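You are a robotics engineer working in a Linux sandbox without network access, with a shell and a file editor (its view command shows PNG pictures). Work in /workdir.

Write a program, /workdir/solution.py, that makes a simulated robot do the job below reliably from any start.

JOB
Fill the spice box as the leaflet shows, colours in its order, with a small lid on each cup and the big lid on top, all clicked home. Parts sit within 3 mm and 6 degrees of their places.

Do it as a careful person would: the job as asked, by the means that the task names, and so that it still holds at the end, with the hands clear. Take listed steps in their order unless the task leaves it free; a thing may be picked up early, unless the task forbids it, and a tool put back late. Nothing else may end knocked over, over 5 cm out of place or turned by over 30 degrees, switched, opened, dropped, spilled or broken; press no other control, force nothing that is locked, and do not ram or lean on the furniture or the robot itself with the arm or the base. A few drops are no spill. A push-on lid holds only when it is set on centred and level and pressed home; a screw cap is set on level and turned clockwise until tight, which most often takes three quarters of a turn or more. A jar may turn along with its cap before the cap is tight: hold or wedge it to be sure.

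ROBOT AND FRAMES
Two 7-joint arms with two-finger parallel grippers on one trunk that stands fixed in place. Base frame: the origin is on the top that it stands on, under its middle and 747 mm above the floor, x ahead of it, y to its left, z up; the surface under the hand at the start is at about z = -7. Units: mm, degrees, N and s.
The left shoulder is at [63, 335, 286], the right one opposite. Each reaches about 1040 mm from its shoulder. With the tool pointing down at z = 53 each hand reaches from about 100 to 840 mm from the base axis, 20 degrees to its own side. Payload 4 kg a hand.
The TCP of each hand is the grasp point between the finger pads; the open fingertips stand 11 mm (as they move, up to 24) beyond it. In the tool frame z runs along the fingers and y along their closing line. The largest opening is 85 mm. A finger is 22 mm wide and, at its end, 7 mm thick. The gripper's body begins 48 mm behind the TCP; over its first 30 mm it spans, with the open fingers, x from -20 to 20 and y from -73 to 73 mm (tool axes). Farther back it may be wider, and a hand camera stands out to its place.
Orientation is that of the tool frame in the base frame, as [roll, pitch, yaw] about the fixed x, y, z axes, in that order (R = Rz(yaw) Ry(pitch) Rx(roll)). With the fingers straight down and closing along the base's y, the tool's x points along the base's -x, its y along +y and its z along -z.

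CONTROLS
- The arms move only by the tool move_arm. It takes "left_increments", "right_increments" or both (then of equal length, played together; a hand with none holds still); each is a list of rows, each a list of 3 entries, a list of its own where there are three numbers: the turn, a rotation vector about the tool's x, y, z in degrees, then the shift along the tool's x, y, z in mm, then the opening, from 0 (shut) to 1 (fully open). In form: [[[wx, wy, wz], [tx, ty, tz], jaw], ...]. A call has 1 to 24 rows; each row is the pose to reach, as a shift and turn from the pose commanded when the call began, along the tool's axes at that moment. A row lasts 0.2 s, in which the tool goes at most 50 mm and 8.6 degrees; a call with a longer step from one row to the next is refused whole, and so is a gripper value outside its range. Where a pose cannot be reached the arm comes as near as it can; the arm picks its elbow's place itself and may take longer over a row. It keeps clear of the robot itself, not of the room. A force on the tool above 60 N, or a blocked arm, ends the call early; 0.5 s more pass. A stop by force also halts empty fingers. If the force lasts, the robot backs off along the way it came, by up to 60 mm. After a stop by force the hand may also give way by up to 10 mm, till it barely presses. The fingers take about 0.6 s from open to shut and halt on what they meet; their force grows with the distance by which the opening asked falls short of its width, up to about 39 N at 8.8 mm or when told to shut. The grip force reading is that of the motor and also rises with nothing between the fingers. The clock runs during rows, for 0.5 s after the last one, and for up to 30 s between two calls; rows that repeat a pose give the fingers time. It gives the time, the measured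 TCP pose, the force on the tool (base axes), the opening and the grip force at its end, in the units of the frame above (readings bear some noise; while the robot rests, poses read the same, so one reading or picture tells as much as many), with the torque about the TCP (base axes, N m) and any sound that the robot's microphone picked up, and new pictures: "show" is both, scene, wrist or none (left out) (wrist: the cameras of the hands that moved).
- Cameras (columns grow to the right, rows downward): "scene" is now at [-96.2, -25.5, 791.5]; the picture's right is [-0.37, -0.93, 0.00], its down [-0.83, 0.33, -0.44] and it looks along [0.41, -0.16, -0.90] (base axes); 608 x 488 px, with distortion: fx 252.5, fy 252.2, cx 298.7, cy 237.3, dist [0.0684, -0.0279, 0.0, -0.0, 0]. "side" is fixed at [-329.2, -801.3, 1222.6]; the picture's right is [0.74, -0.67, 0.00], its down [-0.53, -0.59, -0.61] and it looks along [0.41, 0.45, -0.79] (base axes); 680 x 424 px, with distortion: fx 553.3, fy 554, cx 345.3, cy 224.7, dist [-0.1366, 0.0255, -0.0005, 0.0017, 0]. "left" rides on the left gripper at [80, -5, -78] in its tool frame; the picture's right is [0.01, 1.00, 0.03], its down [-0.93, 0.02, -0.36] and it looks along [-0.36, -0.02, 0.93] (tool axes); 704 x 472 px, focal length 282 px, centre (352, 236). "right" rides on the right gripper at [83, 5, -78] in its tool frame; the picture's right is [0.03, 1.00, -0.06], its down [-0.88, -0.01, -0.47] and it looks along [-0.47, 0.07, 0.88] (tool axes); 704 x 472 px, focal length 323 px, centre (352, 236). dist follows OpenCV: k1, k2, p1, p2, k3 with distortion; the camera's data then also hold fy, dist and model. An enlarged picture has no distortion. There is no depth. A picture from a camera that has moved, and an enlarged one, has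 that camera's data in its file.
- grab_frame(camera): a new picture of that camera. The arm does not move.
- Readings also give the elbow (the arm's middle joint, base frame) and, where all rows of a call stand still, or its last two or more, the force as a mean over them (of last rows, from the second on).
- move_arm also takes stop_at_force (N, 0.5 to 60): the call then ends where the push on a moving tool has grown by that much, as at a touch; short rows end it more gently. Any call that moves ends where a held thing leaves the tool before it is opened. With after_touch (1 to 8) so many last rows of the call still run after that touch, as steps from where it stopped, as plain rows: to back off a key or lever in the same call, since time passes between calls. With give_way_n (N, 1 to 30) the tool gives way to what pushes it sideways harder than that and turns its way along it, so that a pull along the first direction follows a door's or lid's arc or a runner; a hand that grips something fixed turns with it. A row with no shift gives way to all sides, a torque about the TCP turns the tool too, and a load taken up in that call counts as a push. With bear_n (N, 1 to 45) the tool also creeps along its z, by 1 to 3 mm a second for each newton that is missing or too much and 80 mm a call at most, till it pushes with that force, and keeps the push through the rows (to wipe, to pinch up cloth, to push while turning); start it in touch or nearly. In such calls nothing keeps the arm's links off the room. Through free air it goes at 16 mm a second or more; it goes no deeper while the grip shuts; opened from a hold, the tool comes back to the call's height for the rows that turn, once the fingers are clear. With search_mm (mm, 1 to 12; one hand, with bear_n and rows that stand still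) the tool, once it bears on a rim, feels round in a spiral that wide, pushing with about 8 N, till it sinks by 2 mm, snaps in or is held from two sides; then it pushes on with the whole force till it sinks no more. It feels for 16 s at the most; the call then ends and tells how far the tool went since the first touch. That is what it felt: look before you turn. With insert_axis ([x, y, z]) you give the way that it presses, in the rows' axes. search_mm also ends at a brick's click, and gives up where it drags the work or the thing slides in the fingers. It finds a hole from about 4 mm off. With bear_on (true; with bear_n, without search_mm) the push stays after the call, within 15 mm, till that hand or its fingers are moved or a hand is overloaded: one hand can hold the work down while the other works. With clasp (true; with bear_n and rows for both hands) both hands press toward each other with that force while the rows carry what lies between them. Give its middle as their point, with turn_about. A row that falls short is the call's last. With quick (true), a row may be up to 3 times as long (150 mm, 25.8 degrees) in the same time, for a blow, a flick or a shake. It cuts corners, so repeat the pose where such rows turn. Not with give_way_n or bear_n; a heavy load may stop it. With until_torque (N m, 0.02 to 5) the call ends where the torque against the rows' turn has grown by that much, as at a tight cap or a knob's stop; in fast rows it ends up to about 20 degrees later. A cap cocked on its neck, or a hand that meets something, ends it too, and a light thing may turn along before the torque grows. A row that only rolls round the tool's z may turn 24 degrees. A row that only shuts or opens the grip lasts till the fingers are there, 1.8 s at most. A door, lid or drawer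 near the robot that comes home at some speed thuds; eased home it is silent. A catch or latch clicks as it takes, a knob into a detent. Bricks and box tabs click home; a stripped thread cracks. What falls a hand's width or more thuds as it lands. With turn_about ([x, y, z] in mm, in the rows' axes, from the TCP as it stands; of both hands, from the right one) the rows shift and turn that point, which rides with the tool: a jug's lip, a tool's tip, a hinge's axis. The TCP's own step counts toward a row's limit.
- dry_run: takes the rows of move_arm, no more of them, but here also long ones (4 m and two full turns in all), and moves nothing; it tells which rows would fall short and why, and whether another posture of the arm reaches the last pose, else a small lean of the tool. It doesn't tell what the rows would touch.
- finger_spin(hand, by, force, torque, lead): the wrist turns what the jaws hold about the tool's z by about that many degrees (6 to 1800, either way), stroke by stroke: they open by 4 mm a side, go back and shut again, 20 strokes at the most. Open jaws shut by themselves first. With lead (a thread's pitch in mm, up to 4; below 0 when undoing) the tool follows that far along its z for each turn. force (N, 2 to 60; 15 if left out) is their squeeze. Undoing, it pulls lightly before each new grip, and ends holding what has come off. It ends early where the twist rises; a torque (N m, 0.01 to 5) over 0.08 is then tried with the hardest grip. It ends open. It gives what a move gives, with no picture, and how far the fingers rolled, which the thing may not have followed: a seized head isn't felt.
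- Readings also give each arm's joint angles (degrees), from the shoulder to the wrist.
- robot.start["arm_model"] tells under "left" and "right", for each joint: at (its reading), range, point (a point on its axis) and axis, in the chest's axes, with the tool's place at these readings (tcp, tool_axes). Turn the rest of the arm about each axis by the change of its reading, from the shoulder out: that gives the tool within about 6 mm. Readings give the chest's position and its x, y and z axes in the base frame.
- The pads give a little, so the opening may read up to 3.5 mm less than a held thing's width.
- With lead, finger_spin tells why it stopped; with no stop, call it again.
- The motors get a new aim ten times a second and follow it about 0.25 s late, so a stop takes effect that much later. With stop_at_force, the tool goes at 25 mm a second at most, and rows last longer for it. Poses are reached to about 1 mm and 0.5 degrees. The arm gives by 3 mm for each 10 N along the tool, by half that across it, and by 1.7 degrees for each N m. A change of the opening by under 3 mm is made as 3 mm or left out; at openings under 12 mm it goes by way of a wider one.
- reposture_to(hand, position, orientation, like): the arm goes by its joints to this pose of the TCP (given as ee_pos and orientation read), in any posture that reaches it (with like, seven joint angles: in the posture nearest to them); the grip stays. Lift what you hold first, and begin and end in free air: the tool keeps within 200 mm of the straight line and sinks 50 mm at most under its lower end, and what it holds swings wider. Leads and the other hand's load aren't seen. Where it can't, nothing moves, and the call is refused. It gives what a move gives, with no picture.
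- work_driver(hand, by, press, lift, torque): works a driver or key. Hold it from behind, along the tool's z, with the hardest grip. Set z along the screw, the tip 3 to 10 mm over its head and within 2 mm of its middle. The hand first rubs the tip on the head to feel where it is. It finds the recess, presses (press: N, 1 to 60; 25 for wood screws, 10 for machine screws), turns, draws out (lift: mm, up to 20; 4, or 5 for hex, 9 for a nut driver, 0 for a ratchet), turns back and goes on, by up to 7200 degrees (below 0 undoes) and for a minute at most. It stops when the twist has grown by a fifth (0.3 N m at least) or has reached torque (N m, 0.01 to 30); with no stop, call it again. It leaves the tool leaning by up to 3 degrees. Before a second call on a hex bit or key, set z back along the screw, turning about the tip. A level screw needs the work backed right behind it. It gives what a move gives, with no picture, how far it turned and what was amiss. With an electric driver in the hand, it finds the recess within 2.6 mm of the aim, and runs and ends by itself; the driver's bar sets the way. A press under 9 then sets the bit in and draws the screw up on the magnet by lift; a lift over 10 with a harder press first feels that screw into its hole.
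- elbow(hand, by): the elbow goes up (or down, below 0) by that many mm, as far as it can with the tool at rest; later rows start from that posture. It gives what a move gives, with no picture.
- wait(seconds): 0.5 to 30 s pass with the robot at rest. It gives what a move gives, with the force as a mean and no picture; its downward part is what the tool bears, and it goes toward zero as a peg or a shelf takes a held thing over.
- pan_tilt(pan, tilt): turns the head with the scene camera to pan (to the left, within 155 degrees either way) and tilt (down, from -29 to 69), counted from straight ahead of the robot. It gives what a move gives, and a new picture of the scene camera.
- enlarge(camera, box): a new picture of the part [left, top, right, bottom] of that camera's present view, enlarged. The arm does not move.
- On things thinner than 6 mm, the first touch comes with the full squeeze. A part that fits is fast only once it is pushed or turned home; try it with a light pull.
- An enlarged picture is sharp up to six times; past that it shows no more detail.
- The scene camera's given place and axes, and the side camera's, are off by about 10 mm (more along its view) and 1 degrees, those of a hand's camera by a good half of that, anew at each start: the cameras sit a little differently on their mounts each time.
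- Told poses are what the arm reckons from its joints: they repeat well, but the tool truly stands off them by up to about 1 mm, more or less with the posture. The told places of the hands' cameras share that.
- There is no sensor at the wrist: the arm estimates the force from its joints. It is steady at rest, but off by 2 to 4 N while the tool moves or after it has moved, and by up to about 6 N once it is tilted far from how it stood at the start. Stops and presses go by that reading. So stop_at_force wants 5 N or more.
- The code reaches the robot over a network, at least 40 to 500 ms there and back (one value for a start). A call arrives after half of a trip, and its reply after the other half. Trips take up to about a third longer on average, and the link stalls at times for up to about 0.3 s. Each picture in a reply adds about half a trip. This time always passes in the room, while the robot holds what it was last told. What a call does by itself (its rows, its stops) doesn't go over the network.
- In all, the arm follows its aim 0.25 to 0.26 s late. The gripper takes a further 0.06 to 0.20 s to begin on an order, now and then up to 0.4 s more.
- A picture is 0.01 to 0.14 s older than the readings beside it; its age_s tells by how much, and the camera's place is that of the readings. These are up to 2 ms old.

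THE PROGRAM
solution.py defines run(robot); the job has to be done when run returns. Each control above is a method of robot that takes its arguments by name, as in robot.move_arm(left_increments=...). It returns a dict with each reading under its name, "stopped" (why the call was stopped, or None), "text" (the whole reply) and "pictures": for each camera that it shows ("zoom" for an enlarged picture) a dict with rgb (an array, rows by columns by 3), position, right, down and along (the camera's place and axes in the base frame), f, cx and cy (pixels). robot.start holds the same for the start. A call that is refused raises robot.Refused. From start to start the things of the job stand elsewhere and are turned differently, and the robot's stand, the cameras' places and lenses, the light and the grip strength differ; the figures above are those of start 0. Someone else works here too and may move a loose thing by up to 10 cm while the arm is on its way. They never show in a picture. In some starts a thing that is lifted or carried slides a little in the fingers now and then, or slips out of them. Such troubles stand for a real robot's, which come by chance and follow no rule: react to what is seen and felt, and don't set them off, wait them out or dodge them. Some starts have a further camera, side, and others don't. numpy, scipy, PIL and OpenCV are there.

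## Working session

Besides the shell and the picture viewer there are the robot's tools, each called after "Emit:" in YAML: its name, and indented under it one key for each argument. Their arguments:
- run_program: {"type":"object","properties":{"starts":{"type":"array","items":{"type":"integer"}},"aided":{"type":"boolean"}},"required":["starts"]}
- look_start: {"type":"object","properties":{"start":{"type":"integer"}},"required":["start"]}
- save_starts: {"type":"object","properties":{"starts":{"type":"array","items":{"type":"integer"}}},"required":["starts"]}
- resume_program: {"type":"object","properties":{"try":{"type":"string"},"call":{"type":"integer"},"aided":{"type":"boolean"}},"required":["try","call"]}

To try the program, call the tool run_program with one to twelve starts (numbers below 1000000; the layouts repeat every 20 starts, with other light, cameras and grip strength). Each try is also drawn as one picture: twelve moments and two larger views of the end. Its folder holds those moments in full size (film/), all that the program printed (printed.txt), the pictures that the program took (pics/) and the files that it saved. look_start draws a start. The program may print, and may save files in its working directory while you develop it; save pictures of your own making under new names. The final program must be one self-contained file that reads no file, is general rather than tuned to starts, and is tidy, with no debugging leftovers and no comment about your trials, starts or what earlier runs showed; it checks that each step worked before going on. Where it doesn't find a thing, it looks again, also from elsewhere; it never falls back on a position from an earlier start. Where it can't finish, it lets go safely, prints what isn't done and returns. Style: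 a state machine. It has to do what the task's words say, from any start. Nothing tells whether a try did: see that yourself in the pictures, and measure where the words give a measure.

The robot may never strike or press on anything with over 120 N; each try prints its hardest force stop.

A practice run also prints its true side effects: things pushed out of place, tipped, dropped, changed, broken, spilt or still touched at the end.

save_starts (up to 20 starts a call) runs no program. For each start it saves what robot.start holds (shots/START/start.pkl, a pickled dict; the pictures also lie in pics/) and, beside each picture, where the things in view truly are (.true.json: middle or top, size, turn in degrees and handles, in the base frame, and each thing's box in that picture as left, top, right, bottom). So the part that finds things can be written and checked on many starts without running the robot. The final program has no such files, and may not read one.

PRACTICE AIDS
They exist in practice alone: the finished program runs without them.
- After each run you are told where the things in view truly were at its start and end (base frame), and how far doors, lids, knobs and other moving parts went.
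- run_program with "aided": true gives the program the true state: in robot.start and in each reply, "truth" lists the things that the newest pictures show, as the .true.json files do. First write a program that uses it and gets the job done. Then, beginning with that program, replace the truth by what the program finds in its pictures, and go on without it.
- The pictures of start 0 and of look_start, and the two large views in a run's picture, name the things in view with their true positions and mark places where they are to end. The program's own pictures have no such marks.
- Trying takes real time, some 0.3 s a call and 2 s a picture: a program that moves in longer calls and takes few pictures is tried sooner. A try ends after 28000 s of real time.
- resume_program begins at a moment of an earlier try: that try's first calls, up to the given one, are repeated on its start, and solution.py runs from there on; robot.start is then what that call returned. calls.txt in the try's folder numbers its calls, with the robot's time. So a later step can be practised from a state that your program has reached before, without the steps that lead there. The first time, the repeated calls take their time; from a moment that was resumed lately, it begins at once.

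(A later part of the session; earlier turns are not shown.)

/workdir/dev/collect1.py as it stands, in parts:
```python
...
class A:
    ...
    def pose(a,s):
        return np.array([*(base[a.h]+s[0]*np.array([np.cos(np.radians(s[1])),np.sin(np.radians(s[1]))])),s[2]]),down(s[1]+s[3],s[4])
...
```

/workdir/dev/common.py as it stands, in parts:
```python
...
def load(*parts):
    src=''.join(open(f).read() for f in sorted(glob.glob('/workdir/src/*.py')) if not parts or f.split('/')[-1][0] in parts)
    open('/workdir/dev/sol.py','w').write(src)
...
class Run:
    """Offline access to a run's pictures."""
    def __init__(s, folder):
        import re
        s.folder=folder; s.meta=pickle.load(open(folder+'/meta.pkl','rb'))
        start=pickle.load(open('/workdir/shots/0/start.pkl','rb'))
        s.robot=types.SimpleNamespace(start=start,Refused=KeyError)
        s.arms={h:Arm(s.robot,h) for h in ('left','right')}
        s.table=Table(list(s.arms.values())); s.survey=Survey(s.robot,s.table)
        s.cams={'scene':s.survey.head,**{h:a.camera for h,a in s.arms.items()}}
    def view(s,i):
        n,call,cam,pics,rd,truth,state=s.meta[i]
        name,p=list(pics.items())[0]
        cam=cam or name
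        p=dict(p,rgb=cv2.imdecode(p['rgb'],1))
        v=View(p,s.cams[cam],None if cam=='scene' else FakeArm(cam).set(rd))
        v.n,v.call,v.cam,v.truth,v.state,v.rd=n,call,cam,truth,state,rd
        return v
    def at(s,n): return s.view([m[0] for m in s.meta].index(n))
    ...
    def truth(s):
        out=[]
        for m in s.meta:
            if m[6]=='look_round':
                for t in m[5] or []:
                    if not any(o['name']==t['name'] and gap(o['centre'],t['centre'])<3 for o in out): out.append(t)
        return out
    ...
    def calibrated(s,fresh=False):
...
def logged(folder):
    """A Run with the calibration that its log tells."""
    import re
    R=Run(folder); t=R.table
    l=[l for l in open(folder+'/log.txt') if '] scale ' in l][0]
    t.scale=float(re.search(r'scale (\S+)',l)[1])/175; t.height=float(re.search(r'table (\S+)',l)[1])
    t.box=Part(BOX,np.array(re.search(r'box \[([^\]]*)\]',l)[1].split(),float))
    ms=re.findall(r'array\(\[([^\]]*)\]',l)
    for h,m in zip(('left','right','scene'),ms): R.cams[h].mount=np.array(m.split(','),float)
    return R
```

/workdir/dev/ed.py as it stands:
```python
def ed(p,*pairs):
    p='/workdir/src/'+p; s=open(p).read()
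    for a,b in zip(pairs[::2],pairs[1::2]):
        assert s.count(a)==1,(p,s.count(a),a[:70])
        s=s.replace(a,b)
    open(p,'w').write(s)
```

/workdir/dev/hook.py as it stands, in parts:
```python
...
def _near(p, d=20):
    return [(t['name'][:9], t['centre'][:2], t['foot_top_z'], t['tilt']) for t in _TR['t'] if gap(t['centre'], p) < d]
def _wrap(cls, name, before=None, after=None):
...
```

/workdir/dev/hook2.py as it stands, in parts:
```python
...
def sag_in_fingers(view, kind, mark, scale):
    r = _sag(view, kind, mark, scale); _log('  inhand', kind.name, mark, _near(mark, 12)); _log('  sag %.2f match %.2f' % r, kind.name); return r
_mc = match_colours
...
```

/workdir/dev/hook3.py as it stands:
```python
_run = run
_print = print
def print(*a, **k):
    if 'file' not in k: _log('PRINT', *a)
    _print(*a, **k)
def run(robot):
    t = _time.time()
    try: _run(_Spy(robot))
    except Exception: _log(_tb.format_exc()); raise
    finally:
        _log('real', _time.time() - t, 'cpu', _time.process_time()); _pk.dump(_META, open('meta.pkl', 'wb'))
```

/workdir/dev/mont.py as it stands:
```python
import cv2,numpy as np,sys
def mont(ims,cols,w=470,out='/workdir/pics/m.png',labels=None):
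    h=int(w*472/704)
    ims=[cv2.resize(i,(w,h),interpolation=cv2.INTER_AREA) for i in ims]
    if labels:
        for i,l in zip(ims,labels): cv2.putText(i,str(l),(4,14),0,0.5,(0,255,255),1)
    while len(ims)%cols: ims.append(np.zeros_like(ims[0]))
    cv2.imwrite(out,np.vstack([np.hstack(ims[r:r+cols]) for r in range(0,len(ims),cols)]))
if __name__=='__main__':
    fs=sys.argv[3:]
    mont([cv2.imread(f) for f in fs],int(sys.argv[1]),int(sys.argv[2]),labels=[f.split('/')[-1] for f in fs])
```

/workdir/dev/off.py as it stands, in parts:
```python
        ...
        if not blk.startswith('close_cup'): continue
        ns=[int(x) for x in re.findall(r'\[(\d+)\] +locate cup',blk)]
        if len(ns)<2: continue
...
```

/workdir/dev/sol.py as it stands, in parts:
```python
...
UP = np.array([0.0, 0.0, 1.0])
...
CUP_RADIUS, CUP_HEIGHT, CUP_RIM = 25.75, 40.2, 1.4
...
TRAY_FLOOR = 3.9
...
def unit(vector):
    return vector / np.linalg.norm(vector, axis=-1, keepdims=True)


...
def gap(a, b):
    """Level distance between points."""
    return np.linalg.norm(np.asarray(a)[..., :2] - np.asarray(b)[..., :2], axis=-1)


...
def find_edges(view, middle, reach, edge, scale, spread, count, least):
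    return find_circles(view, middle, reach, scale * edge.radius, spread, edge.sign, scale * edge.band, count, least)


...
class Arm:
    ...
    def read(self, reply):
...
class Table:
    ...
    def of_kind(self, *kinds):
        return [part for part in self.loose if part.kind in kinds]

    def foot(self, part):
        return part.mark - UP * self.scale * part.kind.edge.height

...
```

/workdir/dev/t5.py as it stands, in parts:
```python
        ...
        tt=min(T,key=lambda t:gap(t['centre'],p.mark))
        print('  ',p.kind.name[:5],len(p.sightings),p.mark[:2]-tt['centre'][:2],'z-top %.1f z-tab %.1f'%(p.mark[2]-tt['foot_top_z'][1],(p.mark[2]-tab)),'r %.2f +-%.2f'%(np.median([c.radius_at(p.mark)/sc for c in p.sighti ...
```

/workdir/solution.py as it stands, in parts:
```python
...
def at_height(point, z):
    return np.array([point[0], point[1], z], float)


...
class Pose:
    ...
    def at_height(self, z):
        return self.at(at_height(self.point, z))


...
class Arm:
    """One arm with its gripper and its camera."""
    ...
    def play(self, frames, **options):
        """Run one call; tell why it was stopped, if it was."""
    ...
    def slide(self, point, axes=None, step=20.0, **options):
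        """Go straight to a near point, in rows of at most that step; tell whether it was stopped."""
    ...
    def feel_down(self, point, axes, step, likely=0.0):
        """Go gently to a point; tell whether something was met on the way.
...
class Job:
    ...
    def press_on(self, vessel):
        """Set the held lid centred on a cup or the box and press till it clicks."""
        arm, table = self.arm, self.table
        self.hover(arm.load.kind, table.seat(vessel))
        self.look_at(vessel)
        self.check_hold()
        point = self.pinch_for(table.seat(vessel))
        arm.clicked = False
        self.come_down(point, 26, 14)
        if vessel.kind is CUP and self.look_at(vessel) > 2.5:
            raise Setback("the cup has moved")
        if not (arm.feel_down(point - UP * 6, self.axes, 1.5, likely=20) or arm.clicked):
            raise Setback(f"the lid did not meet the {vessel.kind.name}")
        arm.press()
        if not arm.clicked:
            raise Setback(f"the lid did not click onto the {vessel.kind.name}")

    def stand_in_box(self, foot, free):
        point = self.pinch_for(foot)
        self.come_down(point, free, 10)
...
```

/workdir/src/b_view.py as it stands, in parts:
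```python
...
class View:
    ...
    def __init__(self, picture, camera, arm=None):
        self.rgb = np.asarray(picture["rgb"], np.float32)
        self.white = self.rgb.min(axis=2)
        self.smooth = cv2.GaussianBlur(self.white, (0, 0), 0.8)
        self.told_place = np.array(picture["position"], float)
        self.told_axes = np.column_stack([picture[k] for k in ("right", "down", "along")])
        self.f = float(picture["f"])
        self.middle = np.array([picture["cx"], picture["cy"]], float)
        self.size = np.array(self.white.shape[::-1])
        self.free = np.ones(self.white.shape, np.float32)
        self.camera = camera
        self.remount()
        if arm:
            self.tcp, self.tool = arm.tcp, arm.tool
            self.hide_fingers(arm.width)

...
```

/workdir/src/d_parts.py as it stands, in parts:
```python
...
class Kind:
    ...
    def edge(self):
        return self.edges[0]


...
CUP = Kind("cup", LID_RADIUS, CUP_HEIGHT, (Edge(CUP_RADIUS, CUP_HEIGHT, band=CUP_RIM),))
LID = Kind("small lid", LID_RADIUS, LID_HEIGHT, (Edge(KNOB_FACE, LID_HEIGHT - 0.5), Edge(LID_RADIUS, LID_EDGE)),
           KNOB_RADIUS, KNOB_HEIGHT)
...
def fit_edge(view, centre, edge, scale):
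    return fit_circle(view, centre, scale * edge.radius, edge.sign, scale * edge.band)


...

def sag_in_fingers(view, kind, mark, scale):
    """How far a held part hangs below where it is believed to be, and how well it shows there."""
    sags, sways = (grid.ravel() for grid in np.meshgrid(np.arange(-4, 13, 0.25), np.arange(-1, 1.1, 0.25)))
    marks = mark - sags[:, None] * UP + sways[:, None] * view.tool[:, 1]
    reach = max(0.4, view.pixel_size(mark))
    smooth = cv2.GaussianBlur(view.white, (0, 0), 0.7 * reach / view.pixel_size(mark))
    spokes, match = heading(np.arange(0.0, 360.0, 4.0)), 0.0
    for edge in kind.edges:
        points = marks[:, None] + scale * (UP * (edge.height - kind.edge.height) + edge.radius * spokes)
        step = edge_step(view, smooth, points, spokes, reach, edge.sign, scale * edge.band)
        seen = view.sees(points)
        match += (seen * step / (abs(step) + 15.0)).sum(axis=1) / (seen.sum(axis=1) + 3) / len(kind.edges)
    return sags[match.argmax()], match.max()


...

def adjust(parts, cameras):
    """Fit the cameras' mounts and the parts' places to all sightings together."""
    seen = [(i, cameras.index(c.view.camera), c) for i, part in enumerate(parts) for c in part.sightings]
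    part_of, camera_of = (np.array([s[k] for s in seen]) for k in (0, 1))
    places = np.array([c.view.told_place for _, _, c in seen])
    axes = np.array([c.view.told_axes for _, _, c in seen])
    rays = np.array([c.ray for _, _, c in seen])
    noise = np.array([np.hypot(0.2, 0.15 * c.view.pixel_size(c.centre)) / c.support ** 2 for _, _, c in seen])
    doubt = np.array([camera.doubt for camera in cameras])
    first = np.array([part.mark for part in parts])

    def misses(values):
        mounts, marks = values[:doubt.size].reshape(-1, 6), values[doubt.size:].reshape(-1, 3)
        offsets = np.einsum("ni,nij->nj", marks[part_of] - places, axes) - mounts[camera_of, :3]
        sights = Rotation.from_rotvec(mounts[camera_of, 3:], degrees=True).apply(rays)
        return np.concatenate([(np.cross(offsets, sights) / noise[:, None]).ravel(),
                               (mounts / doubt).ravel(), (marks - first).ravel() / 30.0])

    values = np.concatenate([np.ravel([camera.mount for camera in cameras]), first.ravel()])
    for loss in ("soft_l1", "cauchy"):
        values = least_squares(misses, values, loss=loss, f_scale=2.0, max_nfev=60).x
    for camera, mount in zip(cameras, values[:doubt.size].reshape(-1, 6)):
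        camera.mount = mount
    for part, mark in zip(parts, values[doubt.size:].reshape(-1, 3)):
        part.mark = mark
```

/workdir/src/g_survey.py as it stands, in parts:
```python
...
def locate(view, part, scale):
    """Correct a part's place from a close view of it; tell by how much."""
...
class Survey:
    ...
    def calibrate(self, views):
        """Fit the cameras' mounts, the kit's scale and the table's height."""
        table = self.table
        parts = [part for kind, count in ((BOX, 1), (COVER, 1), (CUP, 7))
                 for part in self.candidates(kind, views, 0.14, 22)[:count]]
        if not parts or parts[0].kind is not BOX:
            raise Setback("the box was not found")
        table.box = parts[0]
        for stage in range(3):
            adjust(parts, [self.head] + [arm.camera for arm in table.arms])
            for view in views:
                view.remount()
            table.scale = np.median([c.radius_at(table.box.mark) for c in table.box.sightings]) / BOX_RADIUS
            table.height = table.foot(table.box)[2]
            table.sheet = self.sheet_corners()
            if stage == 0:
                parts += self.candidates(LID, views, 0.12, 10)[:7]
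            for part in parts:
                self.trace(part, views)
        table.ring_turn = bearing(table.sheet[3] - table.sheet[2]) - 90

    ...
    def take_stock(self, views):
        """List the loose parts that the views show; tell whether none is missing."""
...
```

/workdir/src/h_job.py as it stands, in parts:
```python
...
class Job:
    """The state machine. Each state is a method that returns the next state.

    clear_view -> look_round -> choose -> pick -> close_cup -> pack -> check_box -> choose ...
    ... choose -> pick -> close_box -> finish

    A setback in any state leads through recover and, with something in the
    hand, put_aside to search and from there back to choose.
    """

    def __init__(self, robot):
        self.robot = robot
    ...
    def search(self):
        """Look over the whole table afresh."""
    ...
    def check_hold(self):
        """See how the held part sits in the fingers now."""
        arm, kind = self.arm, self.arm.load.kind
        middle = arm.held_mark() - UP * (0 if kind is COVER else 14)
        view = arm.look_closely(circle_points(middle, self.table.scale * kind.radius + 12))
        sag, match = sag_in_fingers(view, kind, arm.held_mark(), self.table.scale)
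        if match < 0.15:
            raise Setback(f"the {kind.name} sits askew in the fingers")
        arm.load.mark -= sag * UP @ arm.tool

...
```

View /workdir/pics/m.png

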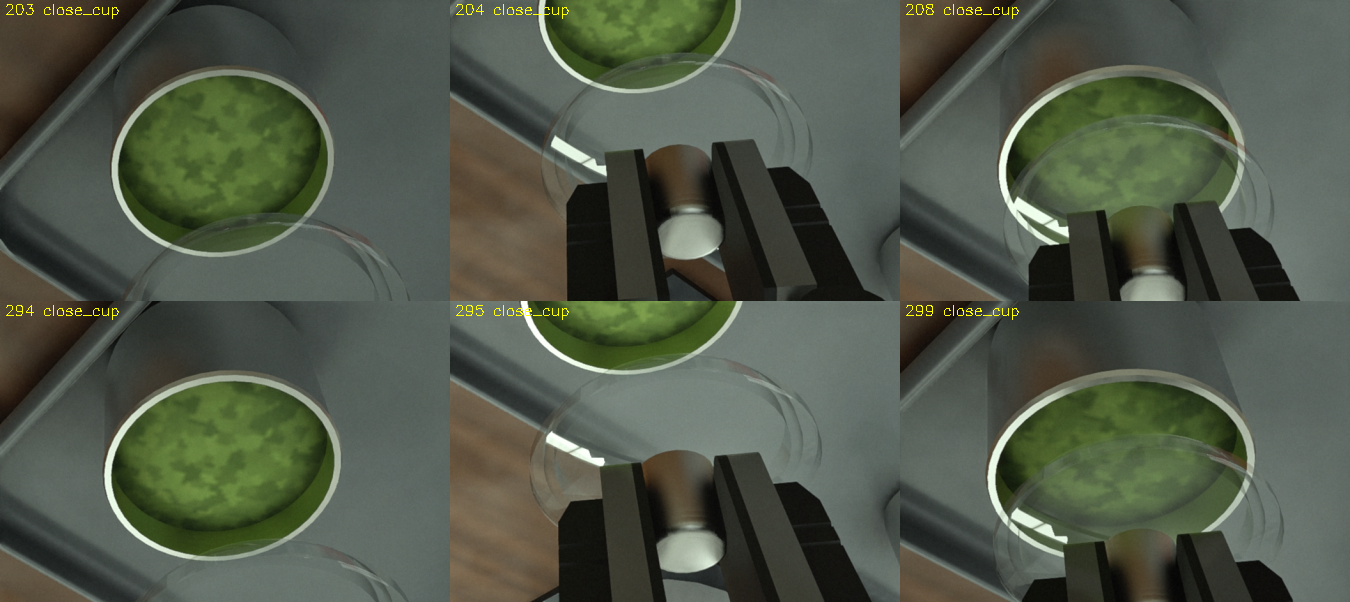

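```bash
cd /workdir/dev; cat > cen.py <<'E'
from common import *
import re
out=[]
for f in sys.argv[2:]:
    R=Run(f); views=R.calibrated(True); R.survey.take_stock(views); t=R.table; s=t.scale
    L=open(f+'/log.txt').read(); blks=re.split(r'STATE ',L)
    T0=R.truth(); tb=[x for x in T0 if 'box' in x['name']][0]
    lev=[t.foot(p)[2]-t.height for p in t.loose]
    print(f[-2:],len(t.loose),'tab %.1f'%(t.height-tb['foot_top_z'][0]),'lev',np.round(sorted(lev),1)[[0,1,2,3,-2,-1]],flush=True)
    for a,b in zip(blks,blks[1:]):
        if not(a.startswith('pick') and b.startswith('close_cup')): continue
        ns=[int(x) for x in re.findall(r'\[(\d+)\] +locate cup',b)]
        if len(ns)<2: continue
        vec=lambda x:np.array(x.replace(',',' ').split(),float)
        n0,was=re.search(r'\[(\d+)\] +locate small lid was \[([^\]]*)\]',a).groups()
        lid=min(t.of_kind(LID),key=lambda p:gap(p.mark,vec(was)))
        if gap(lid.mark,vec(was))>5: continue
        cup=min(t.of_kind(CUP),key=lambda p:gap(p.mark,vec(re.search(r'locate cup was \[([^\]]*)\]',b)[1])))
        v0=R.at(int(n0)); locate(v0,lid,s)
        tcp=vec(re.findall(r'\. move \w \d+ \S+ \[([^\]]*)\]',a)[-1])
        vh,v1=R.at(int(re.search(r'\[(\d+)\] +inhand',b)[1])),R.at(ns[1])
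        mark=(lid.mark-tcp)@v0.tool*[1,0,1]
        held=vh.tcp+vh.tool@mark
        locate(v1,cup,s)
        c=fit_edge(v1,cup.mark,CUP.edge,s)
        near=lambda k:min((x for x in v1.truth if k in x['name']),key=lambda x:gap(x['centre'],v1.tcp))
        d=np.array(near('small')['centre'][:2])-near('cup')['centre'][:2]-(v1.tcp+v1.tool@mark-cup.mark)[:2]
        dz=near('small')['foot_top_z'][1]-.5-near('cup')['foot_top_z'][1]-(v1.tcp+v1.tool@mark-cup.mark)[2]
        best=max((sag_in_fingers(vh,LID,held+k*vh.tool[:,1],s)[::-1]+(k,) for k in (0,)),key=lambda r:r[0]) if 'sag_in_fingers' in globals() else None
        if best: match,sag,sway=best
        else:
            sh,match=shift_in_fingers(vh,LID,held,s); sag,sway=-sh[2],sh@vh.tool[:,1]
        out.append((int(f[-2:].lstrip('t')),ns[1],np.degrees(np.arcsin(v1.tool[2,0])),d@unit(v1.tool[:2,0]),d@v1.tool[:2,1],dz,sag,sway,match,c.radius/s-CUP_RADIUS))
np.save(sys.argv[1],out)
E
cat > cen2.py <<'E'
import numpy as np,sys
np.set_printoptions(precision=2,suppress=True,linewidth=170)
A=np.vstack([np.load(f) for f in sys.argv[1:]])
print(len(A),'mean',A[:,3:].mean(0),'sd',A[:,3:].std(0))
print('y-sway: mean %.2f sd %.2f max %.2f'%((A[:,4]-A[:,7]).mean(),(A[:,4]-A[:,7]).std(),abs(A[:,4]-A[:,7]).max()),'match min',np.sort(A[:,8])[:4])
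B=A[A[:,6]<2.5]; print('corr x',np.corrcoef(B[:,[3,2,5,6,9]].T)[0],'sd x lean<0 %.2f'%A[A[:,2]<-5,3].std())
print(A[np.argsort(-abs(A[:,3]))[:5]])
E
(python3 cen.py a0.npy ../runs/019_start3[0-6] ../runs/011_start10 >/dev/null & python3 cen.py b0.npy ../runs/019_start3[7-9] ../runs/012_start1[1289] ../runs/011_start17 >/dev/null; wait); python3 cen2.py a0.npy b0.npy
python3 - <<'E'
from ed import ed
ed('b_view.py','np.array([picture["cx"], picture["cy"]], float)','np.array([picture["cx"], picture["cy"]]) - 0.5')
ed('d_parts.py','''def sag_in_fingers(view, kind, mark, scale):
    """How far a held part hangs below where it is believed to be, and how well it shows there."""
    sags, sways = (grid.ravel() for grid in np.meshgrid(np.arange(-4, 13, 0.25), np.arange(-1, 1.1, 0.25)))
''','''def shift_in_fingers(view, kind, mark, scale):
    """How far a held part is seen below and beside where it is believed to be, and how well it shows there."""
    sags, sways = (grid.ravel() for grid in np.meshgrid(np.arange(-5, 13, 0.25), np.arange(-2.5, 2.6, 0.25)))
''','return sags[match.argmax()], match.max()','return marks[match.argmax()] - mark, match.max()',
'''def adjust(parts, cameras):
    """Fit the cameras' mounts and the parts' places to all sightings together."""
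''','''def adjust(parts, cameras, scale, slack):
    """Fit the cameras' mounts and the parts' places to all sightings together.

    The first part stands on the table and most others, within the slack, on trays.
    """
''','''    first = np.array([part.mark for part in parts])
''','''    first = np.array([part.mark for part in parts])
    rises = np.array([TRAY_FLOOR + scale * (part.kind.edge.height - parts[0].kind.edge.height) for part in parts[1:]])
''','''(mounts / doubt).ravel(), (marks - first).ravel() / 30.0])''','''(marks[1:, 2] - marks[0, 2] - rises) / slack,
                               (mounts / doubt).ravel(), (marks - first).ravel() / 30.0])''')
ed('g_survey.py','''        for stage in range(3):
            adjust(parts, [self.head] + [arm.camera for arm in table.arms])
''','''        for stage, slack in enumerate((10.0, 0.5, 0.2)):
            adjust(parts, [self.head] + [arm.camera for arm in table.arms], table.scale, slack)
''')
ed('h_job.py','sag, match = sag_in_fingers(','shift, match = shift_in_fingers(','arm.load.mark -= sag * UP @ arm.tool','arm.load.mark += shift @ arm.tool')
s=open('hook.py').read()
s=s.replace('sag_in_fingers','shift_in_fingers').replace("'  sag %.2f match %.2f' % r,","'  sag %.2f match %.2f sway %.2f' % (-r[0][2], r[1], r[0] @ view.tool[:, 1]),")
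open('hook.py','w').write(s)
E
grep -c shift_in hook*.py
```

```text
hook.py:0
hook2.py:0
hook3.py:0Traceback (most recent call last):
  File "/workdir/dev/cen.py", line 24, in <module>
    locate(v1,cup,s)
    ~~~~~~^^^^^^^^^^
  File "/workdir/dev/sol.py", line 899, in locate
    raise Setback(f"the {part.kind.name} is not where it was")
sol.Setback: the cup is not where it was
Traceback (most recent call last):
  File "/workdir/dev/cen.py", line 24, in <module>
    locate(v1,cup,s)
    ~~~~~~^^^^^^^^^^
  File "/workdir/dev/sol.py", line 899, in locate
    raise Setback(f"the {part.kind.name} is not where it was")
sol.Setback: the cup is not where it was
Traceback (most recent call last):
  File "/workdir/dev/cen2.py", line 3, in <module>
    A=np.vstack([np.load(f) for f in sys.argv[1:]])
                 ~~~~~~~^^^
FileNotFoundError: [Errno 2] No such file or directory: 'a0.npy'
```

```bash
cd /workdir/dev; (python3 cen.py a1.npy ../runs/019_start3[0-6] ../runs/011_start10 & python3 cen.py b1.npy ../runs/019_start3[7-9] ../runs/012_start1[1289] ../runs/011_start17; wait); python3 cen2.py a1.npy b1.npy
```

```text
37 15 tab 0.2 lev [0.3 3.6 3.7 3.8 4.  4.1]
30 15 tab -1.2 lev [3.6 3.7 3.7 3.7 4.1 4.2]
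38 15 tab -0.2 lev [0.  3.6 3.6 3.8 4.1 4.2]
31 15 tab 1.3 lev [-0.3 -0.1  3.6  3.6  4.   4.1]
39 15 tab 1.5 lev [2.7 3.3 3.4 3.6 4.2 4.3]
32 15 tab -0.7 lev [-0.1  0.3  3.6  3.7  4.1  4.1]
33 15 tab -1.3 lev [0.4 3.6 3.7 3.7 4.2 4.3]
34 15 tab 0.3 lev [3.6 3.7 3.7 3.7 4.2 4.3]
35 15 tab 0.0 lev [3.6 3.7 3.7 3.7 4.2 4.2]
36 15 tab 0.6 lev [3.5 3.7 3.8 3.8 4.2 4.3]
10 15 tab -0.2 lev [3.6 3.7 3.8 3.8 4.2 4.2]Traceback (most recent call last):
  File "/workdir/dev/cen.py", line 24, in <module>
    locate(v1,cup,s)
    ~~~~~~^^^^^^^^^^
  File "/workdir/dev/sol.py", line 904, in locate
    raise Setback(f"the {part.kind.name} is not where it was")
sol.Setback: the cup is not where it was
Traceback (most recent call last):
  File "/workdir/dev/cen2.py", line 3, in <module>
    A=np.vstack([np.load(f) for f in sys.argv[1:]])
                 ~~~~~~~^^^
FileNotFoundError: [Errno 2] No such file or directory: 'b1.npy'
```

```bash
cd /workdir/dev; cat hook.py hook2.py hook3.py > h && mv h hook.py && : > hook2.py && : > hook3.py && python3 - <<'E'
s=open('hook.py').read()
s=s.replace('sag_in_fingers','shift_in_fingers').replace("'  sag %.2f match %.2f' % r,","'  sag %.2f match %.2f sway %.2f' % (-r[0][2], r[1], r[0] @ view.tool[:, 1]),")
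open('hook.py','w').write(s)
s=open('cen.py').read()
s=s.replace("        locate(v1,cup,s)\n","""        try: locate(v1,cup,s)
        except Setback: print('FAIL',f,ns,cup.mark,[(c.centre,c.support,c.visible,c.contrast) for c in find_edges(v1,cup.mark,10,CUP.edge,s,.07,2,.1)],re.findall('locate cup(.{100})',b)[1]); continue
""")
open('cen.py','w').write(s)
E
(python3 cen.py b1.npy ../runs/019_start3[7-9]  ../runs/011_start17 &  python3 cen.py c1.npy ../runs/012_start1[1289]; wait); python3 cen2.py a1.npy b1.npy c1.npy; cd ..; grep -h "locate cup" runs/01[1239]*/log.txt | sed -E 's/.* sup ([0-9.]+)\/([0-9.]+) con ([-0-9.]+).*/\3 \1 \2/' | sort -n | head -12 | tr '\n' ';'
```

```text
11 15 tab 0.1 lev [-0.1  0.   3.4  3.5  4.6  4.7]
37 15 tab 0.2 lev [0.3 3.6 3.7 3.8 4.  4.1]
12 15 tab 0.0 lev [-0.2  0.2  3.6  3.6  4.1  4.2]
38 15 tab -0.2 lev [0.  3.6 3.6 3.8 4.1 4.2]
18 15 tab 0.2 lev [-0.4  3.5  3.7  3.8  4.2  4.3]
39 15 tab 1.5 lev [2.7 3.3 3.4 3.6 4.2 4.3]
19 15 tab 0.3 lev [2.6 3.7 3.7 3.8 4.1 4.2]
FAIL ../runs/019_start39 [455, 460] [355.4  365.1   39.68] [(array([354.27, 364.46,  39.68]), np.float64(0.24166666666666667), np.float64(0.6916666666666667), np.float32(0.4271016))]  was [355.1  364.42  39.39] now [356.35 364.97  39.39] r 25.67 sup 0.31/0.70 con 0.34 [('split gra',
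17 15 tab -0.6 lev [-0.2  3.4  3.4  3.5  4.3  4.4]
111 mean [-0.22  0.12  0.16 -0.37  0.09  0.41 -0.01] sd [0.81 0.59 1.21 1.23 0.75 0.07 0.09]
y-sway: mean 0.02 sd 0.77 max 2.05 match min [0.2  0.26 0.27 0.28]
corr x [ 1.    0.1   0.41  0.27 -0.47] sd x lean<0 1.01
[[ 31.    97.    -9.8   -2.18   0.05   0.35  -0.75  -0.75   0.38   0.16]
 [ 39.   208.   -10.2   -2.11   1.87  -1.13  -0.25   1.75   0.38   0.11]
 [ 33.   177.   -17.    -1.92   0.04   0.    -2.25   0.     0.33   0.23]
 [ 18.   129.     0.3   -1.89  -0.18  -0.06  -2.75   0.24   0.42  -0.12]
 [ 36.   329.     0.     1.76  -0.47   0.91   0.75   0.5    0.32  -0.07]]
0.19 0.62 0.71;0.19 0.62 0.74;0.20 0.63 0.72;0.21 0.74 0.85;0.22 0.59 0.70;0.22 0.59 0.72;0.23 0.65 0.79;0.24 0.56 0.70;0.24 0.57 0.68;0.24 0.57 0.73;0.24 0.59 0.71;0.24 0.59 0.72;
```

```bash
cd /workdir; cat > dev/exp1.py <<'E'

np.set_printoptions(precision=1,suppress=True,linewidth=200)
def run(robot):
    arm=Arm(robot,'left'); arm.opening=0
    p0=arm.pose.point.copy(); ax=arm.tool.copy(); x=unit(at_height(ax[:,0],0)); y=ax[:,1]
    def tr():
        T=robot.grab_frame(camera='left')['truth']
        n=lambda k:min((t for t in T if k in t['name']),key=lambda t:gap(t['centre'],arm.tcp))
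        d=at_height(np.array(n('small')['centre'])-n('cup')['centre'],0); return np.array([d@x,d@y]),n('small')['tilt'],n('small')['foot_top_z'],n('cup')['centre']
    for dx,dy in ((0,0),(2.5,2.5),(7,-1.8),(2.5,-6),(1,-.5)):
        p=p0+dx*x+dy*y; arm.slide(p,ax,3); print('offset',dx,dy,tr())
        F0,M0=arm.force,np.array(arm.reply['left_moment'])
        arm.feel_down(p-UP*20,ax,1.5,20)
        for i in range(5):
            arm.slide(arm.pose.point-UP*2.5,step=1)
            F,M=arm.force-F0,1000*(np.array(arm.reply['left_moment'])-M0)
            M=M+np.cross(arm.tcp-(arm.pose.point-UP*15),F)
            r=np.cross(UP,M)/F[2]
            print('  z %.1f'%(arm.pose.point[2]-p0[2]),F,'r',np.array([r@x,r@y]),arm.clicked)
            if arm.clicked: break
        print('  ',tr())
        if arm.clicked: break
        arm.slide(p,ax,3)
E
cat src/*.py dev/exp1.py > solution.py; grep -n -A1 "^208\b" runs/019_start39/calls.txt | cut -c1-200
```

```text
208:208 308.7 s enlarge
209-209 310.8 s move_arm
```

Emit:
resume_program:
  try: "019_start39"
  call: 208
  aided: true

```text
start 39: the program crashed; ended at 309 s after 0 calls; force stops 0; side effects: spice lid is still touched; picture: runs/020_start39/film.png
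truly, at the start (base frame, mm): round spice box middle [311.0, 48.0, 30.0], turned -61.0 degrees; chilli cup middle [257.0, 436.0, 21.0], turned -19.0 degrees; fennel cup middle [199.0, 505.0, 21.0], turned 25.0 degrees; cumin cup middle [358.0, 273.0, 21.0], turned -42.0 degrees; split gram cup middle [354.0, 366.0, 21.0], turned 7.0 degrees; mustard cup middle [297.0, 235.0, 21.0], turned 178.0 degrees; lentil cup middle [196.0, 324.0, 21.0], turned -9.0 degrees; turmeric cup middle [277.0, 357.0, 21.0], turned 94.0 degrees; small clear lid middle [216.0, -125.0, 13.0], turned 166.0 degrees; small clear lid middle [340.0, -112.0, 13.0], turned 101.0 degrees; small clear lid middle [401.0, -123.0, 13.0], turned -11.0 degrees; small clear lid middle [234.0, -193.0, 13.0], turned -167.0 degrees; small clear lid middle [337.0, -181.0, 13.0], turned -41.0 degrees; small clear lid middle [407.0, -186.0, 13.0], turned 171.0 degrees; small clear lid middle [247.0, -261.0, 13.0], turned -114.0 degrees; big window lid middle [359.0, -328.0, 17.0], turned 170.0 degrees
truly, at the end (base frame, mm): round spice box middle [214.0, 28.0, 30.0], turned -61.0 degrees; chilli cup middle [214.0, 26.0, 20.0], turned -110.0 degrees; fennel cup middle [199.0, 505.0, 21.0], turned 25.0 degrees; cumin cup middle [358.0, 273.0, 21.0], turned -42.0 degrees; split gram cup middle [354.0, 366.0, 21.0], turned 7.0 degrees; mustard cup middle [297.0, 235.0, 21.0], turned 178.0 degrees; lentil cup middle [196.0, 324.0, 21.0], turned -9.0 degrees; turmeric cup middle [277.0, 357.0, 21.0], turned 94.0 degrees; small clear lid middle [216.0, -125.0, 13.0], turned 166.0 degrees; small clear lid middle [340.0, -112.0, 13.0], turned 101.0 degrees; small clear lid middle [214.0, 26.0, 46.0], turned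 -19.0 degrees; small clear lid middle [199.0, 502.0, 58.0], turned -45.0 degrees; small clear lid middle [337.0, -181.0, 13.0], turned -41.0 degrees; small clear lid middle [407.0, -186.0, 13.0], turned 171.0 degrees; small clear lid middle [247.0, -261.0, 13.0], turned -114.0 degrees; big window lid middle [359.0, -328.0, 17.0], turned 170.0 degrees
Traceback (most recent call last):
  File "solution.py", line 1503, in run
    arm=Arm(robot,'left'); arm.opening=0
  File "solution.py", line 575, in __init__
    self.finder = View(robot.start["pictures"][side], self.camera, self)
                       ~~~~~~~~~~~~~~~~~~~~~~~^^^^^^
KeyError: 'left'
```

```bash
cd /workdir; sed -i 's/self.finder = View(robot.start\["pictures"\]\[side\], self.camera, self)/self.finder = self.look()/' src/e_arm.py; sed -i "s/s.robot=types.SimpleNamespace(start=start,Refused=KeyError)/s.robot=types.SimpleNamespace(start=start,Refused=KeyError,grab_frame=lambda camera:start)/" dev/common.py; cat src/*.py dev/exp1.py > solution.py
```

```text
(no output)
```

Emit:
resume_program:
  try: "019_start39"
  call: 208
  aided: true

```text
start 39: the program ran to its end; ended at 318 s after 9 calls; force stops 0; side effects: spice lid is still touched; picture: runs/021_start39/film.png
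truly, at the start (base frame, mm): round spice box middle [311.0, 48.0, 30.0], turned -61.0 degrees; chilli cup middle [257.0, 436.0, 21.0], turned -19.0 degrees; fennel cup middle [199.0, 505.0, 21.0], turned 25.0 degrees; cumin cup middle [358.0, 273.0, 21.0], turned -42.0 degrees; split gram cup middle [354.0, 366.0, 21.0], turned 7.0 degrees; mustard cup middle [297.0, 235.0, 21.0], turned 178.0 degrees; lentil cup middle [196.0, 324.0, 21.0], turned -9.0 degrees; turmeric cup middle [277.0, 357.0, 21.0], turned 94.0 degrees; small clear lid middle [216.0, -125.0, 13.0], turned 166.0 degrees; small clear lid middle [340.0, -112.0, 13.0], turned 101.0 degrees; small clear lid middle [401.0, -123.0, 13.0], turned -11.0 degrees; small clear lid middle [234.0, -193.0, 13.0], turned -167.0 degrees; small clear lid middle [337.0, -181.0, 13.0], turned -41.0 degrees; small clear lid middle [407.0, -186.0, 13.0], turned 171.0 degrees; small clear lid middle [247.0, -261.0, 13.0], turned -114.0 degrees; big window lid middle [359.0, -328.0, 17.0], turned 170.0 degrees
truly, at the end (base frame, mm): round spice box middle [214.0, 28.0, 30.0], turned -61.0 degrees; chilli cup middle [214.0, 26.0, 20.0], turned -110.0 degrees; fennel cup middle [200.0, 503.0, 20.0], turned 25.0 degrees; cumin cup middle [358.0, 273.0, 21.0], turned -42.0 degrees; split gram cup middle [354.0, 366.0, 21.0], turned 7.0 degrees; mustard cup middle [297.0, 235.0, 21.0], turned 178.0 degrees; lentil cup middle [196.0, 324.0, 21.0], turned -9.0 degrees; turmeric cup middle [277.0, 357.0, 21.0], turned 94.0 degrees; small clear lid middle [216.0, -125.0, 13.0], turned 166.0 degrees; small clear lid middle [340.0, -112.0, 13.0], turned 101.0 degrees; small clear lid middle [214.0, 26.0, 46.0], turned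 -19.0 degrees; small clear lid middle [200.0, 503.0, 46.0], turned -44.0 degrees; small clear lid middle [337.0, -181.0, 13.0], turned -41.0 degrees; small clear lid middle [407.0, -186.0, 13.0], turned 171.0 degrees; small clear lid middle [247.0, -261.0, 13.0], turned -114.0 degrees; big window lid middle [359.0, -328.0, 17.0], turned 170.0 degrees
offset 0 0 (array([-2.3,  1.9]), 0, [46.0, 69.0], [199.0, 505.0, 21.0])
  z -7.7 [ 1.1 -1.5  7.6] r [  1.2 -12.9] False
  z -8.7 [ 1.1 -2.3 12.7] r [10.8  1.2] False
  z -9.7 [ 0.5 -1.6 18.7] r [8.5 2.1] False
  z -12.3 [ 1.7 -3.4 16.7] r [ 19.6 -24.4] True
   (array([0., 0.]), 0, [34.0, 58.0], [200.0, 503.0, 20.0])
```

```bash
cd /workdir; python3 - <<'E'
s=open('dev/exp1.py').read()
s=s.replace("((0,0),(2.5,2.5),(7,-1.8),(2.5,-6),(1,-.5))","((-1.7,-1.9),(2.3,2.1),(6.3,-1.9),(2.3,-5.9))").replace("range(5)","range(4)")
s+='''
    if not arm.clicked:
        p=p0-2*x; arm.slide(p,ax,3); print('search from',tr()); arm.feel_down(p-UP*20,ax,1.5,20)
        arm.play([(arm.pose.point,arm.tool)]*10,bear_n=30,search_mm=5); print([l for l in arm.reply['text'].splitlines() if not l.startswith(('right','chest','head','left_j','left_el'))],tr())
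'''
open('dev/exp1.py','w').write(s)
E
cat src/*.py dev/exp1.py > solution.py
```

```text
(no output)
```

Emit:
resume_program:
  try: "019_start39"
  call: 208
  aided: true

```text
start 39: the program ran to its end; ended at 361 s after 42 calls; force stops 0; side effects: spice lid is still touched; picture: runs/022_start39/film.png
truly, at the start (base frame, mm): round spice box middle [311.0, 48.0, 30.0], turned -61.0 degrees; chilli cup middle [257.0, 436.0, 21.0], turned -19.0 degrees; fennel cup middle [199.0, 505.0, 21.0], turned 25.0 degrees; cumin cup middle [358.0, 273.0, 21.0], turned -42.0 degrees; split gram cup middle [354.0, 366.0, 21.0], turned 7.0 degrees; mustard cup middle [297.0, 235.0, 21.0], turned 178.0 degrees; lentil cup middle [196.0, 324.0, 21.0], turned -9.0 degrees; turmeric cup middle [277.0, 357.0, 21.0], turned 94.0 degrees; small clear lid middle [216.0, -125.0, 13.0], turned 166.0 degrees; small clear lid middle [340.0, -112.0, 13.0], turned 101.0 degrees; small clear lid middle [401.0, -123.0, 13.0], turned -11.0 degrees; small clear lid middle [234.0, -193.0, 13.0], turned -167.0 degrees; small clear lid middle [337.0, -181.0, 13.0], turned -41.0 degrees; small clear lid middle [407.0, -186.0, 13.0], turned 171.0 degrees; small clear lid middle [247.0, -261.0, 13.0], turned -114.0 degrees; big window lid middle [359.0, -328.0, 17.0], turned 170.0 degrees
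truly, at the end (base frame, mm): round spice box middle [214.0, 28.0, 30.0], turned -61.0 degrees; chilli cup middle [214.0, 26.0, 20.0], turned -110.0 degrees; fennel cup middle [201.0, 503.0, 21.0], turned 27.0 degrees; cumin cup middle [358.0, 273.0, 21.0], turned -42.0 degrees; split gram cup middle [354.0, 366.0, 21.0], turned 7.0 degrees; mustard cup middle [297.0, 235.0, 21.0], turned 178.0 degrees; lentil cup middle [196.0, 324.0, 21.0], turned -9.0 degrees; turmeric cup middle [277.0, 357.0, 21.0], turned 94.0 degrees; small clear lid middle [216.0, -125.0, 13.0], turned 166.0 degrees; small clear lid middle [340.0, -112.0, 13.0], turned 101.0 degrees; small clear lid middle [214.0, 26.0, 46.0], turned -19.0 degrees; small clear lid middle [201.0, 503.0, 46.0], turned -46.0 degrees; small clear lid middle [337.0, -181.0, 13.0], turned -41.0 degrees; small clear lid middle [407.0, -186.0, 13.0], turned 171.0 degrees; small clear lid middle [247.0, -261.0, 13.0], turned -114.0 degrees; big window lid middle [359.0, -328.0, 17.0], turned 170.0 degrees
offset -1.7 -1.9 (array([-3.6,  0.3]), 0, [46.0, 69.0], [199.0, 505.0, 21.0])
  z -7.4 [-0.5 -1.1 10. ] r [  5.6 -20.3] False
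  z -8.0 [ 0.1 -1.2 14.1] r [  5.1 -23.6] False
  z -9.3 [ 0.5 -0.1 19.2] r [ -0.  -15.9] False
  z -9.5 [ 0.3 -0.4 25.6] r [ -0.7 -11.9] False
   (array([-2.8, -0.3]), 7, [34.0, 64.0], [199.0, 505.0, 20.0])
offset 2.3 2.1 (array([-0.3,  2.8]), 8, [43.0, 73.0], [199.0, 504.0, 21.0])
  z -5.8 [ 2.6 -0.5  4.7] r [ -3.9 -85.7] False
  z -7.3 [ 2.5 -1.4  7.6] r [ -1.3 -32.1] False
  z -7.7 [ 0.5 -1.2 14.6] r [ -1.8 -10.6] False
  z -8.3 [-0.4 -1.3 21.2] r [-1.2 -3.5] False
   (array([1.1, 3. ]), 2, [38.0, 63.0], [199.0, 504.0, 21.0])
offset 6.3 -1.9 (array([ 5. , -0.2]), 2, [46.0, 70.0], [199.0, 504.0, 21.0])
  z -7.9 [-1.1  1.6  6.8] r [ 0.4 -0.3] False
  z -8.0 [-1.5 -0.2 13.2] r [4.2 3.1] False
  z -8.3 [-2.6  0.4 22.1] r [6.  3.9] False
  z -8.4 [-1.8 -0.1 27.9] r [6.1 3.6] False
   (array([ 5.8, -0.8]), 0, [39.0, 62.0], [200.0, 504.0, 20.0])
offset 2.3 -5.9 (array([ 0.5, -4.2]), 0, [46.0, 69.0], [199.0, 504.0, 21.0])
  z -8.1 [-0.8 -0.5  7.6] r [23.7  3.2] False
  z -8.2 [-1.5 -1.4 17.5] r [10.3  0.9] False
  z -8.4 [-1.9 -0.5 22.6] r [ 9.6 -3.8] False
  z -8.8 [-2.7 -1.5 28.5] r [11.7 -5. ] False
   (array([-0.2, -5. ]), 2, [38.0, 63.0], [200.0, 505.0, 20.0])
search from (array([-4.4,  0.9]), 2, [46.0, 70.0], [200.0, 505.0, 21.0])
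['time_s: 361.2', 'left_ee_pos: [203.8, 506.6, 68.4]', 'left_orientation: [-179.6, 9.5, 51.2]', 'left_contact_force: [-1.0, 1.1, 1.1]', 'left_mean force: [0.24, -1.01, 8.75]', 'left_moment: [-0.03, -0.12, -0.03]', 'left_grip_width: 13.2', 'left_gripper_force: 29.0', "left joints allow a turn about the tool's z of: [270.0, -270.0]", 'the left tool went since the first touch: [2.4, 2.6, -4.7]', 'heard: snap', 'stopped in row 10 (left hand): it sank and bears again, or is held from two sides; the commanded pose is now the measured one'] (array([0., 0.]), 0, [35.0, 58.0], [201.0, 503.0, 21.0])
```

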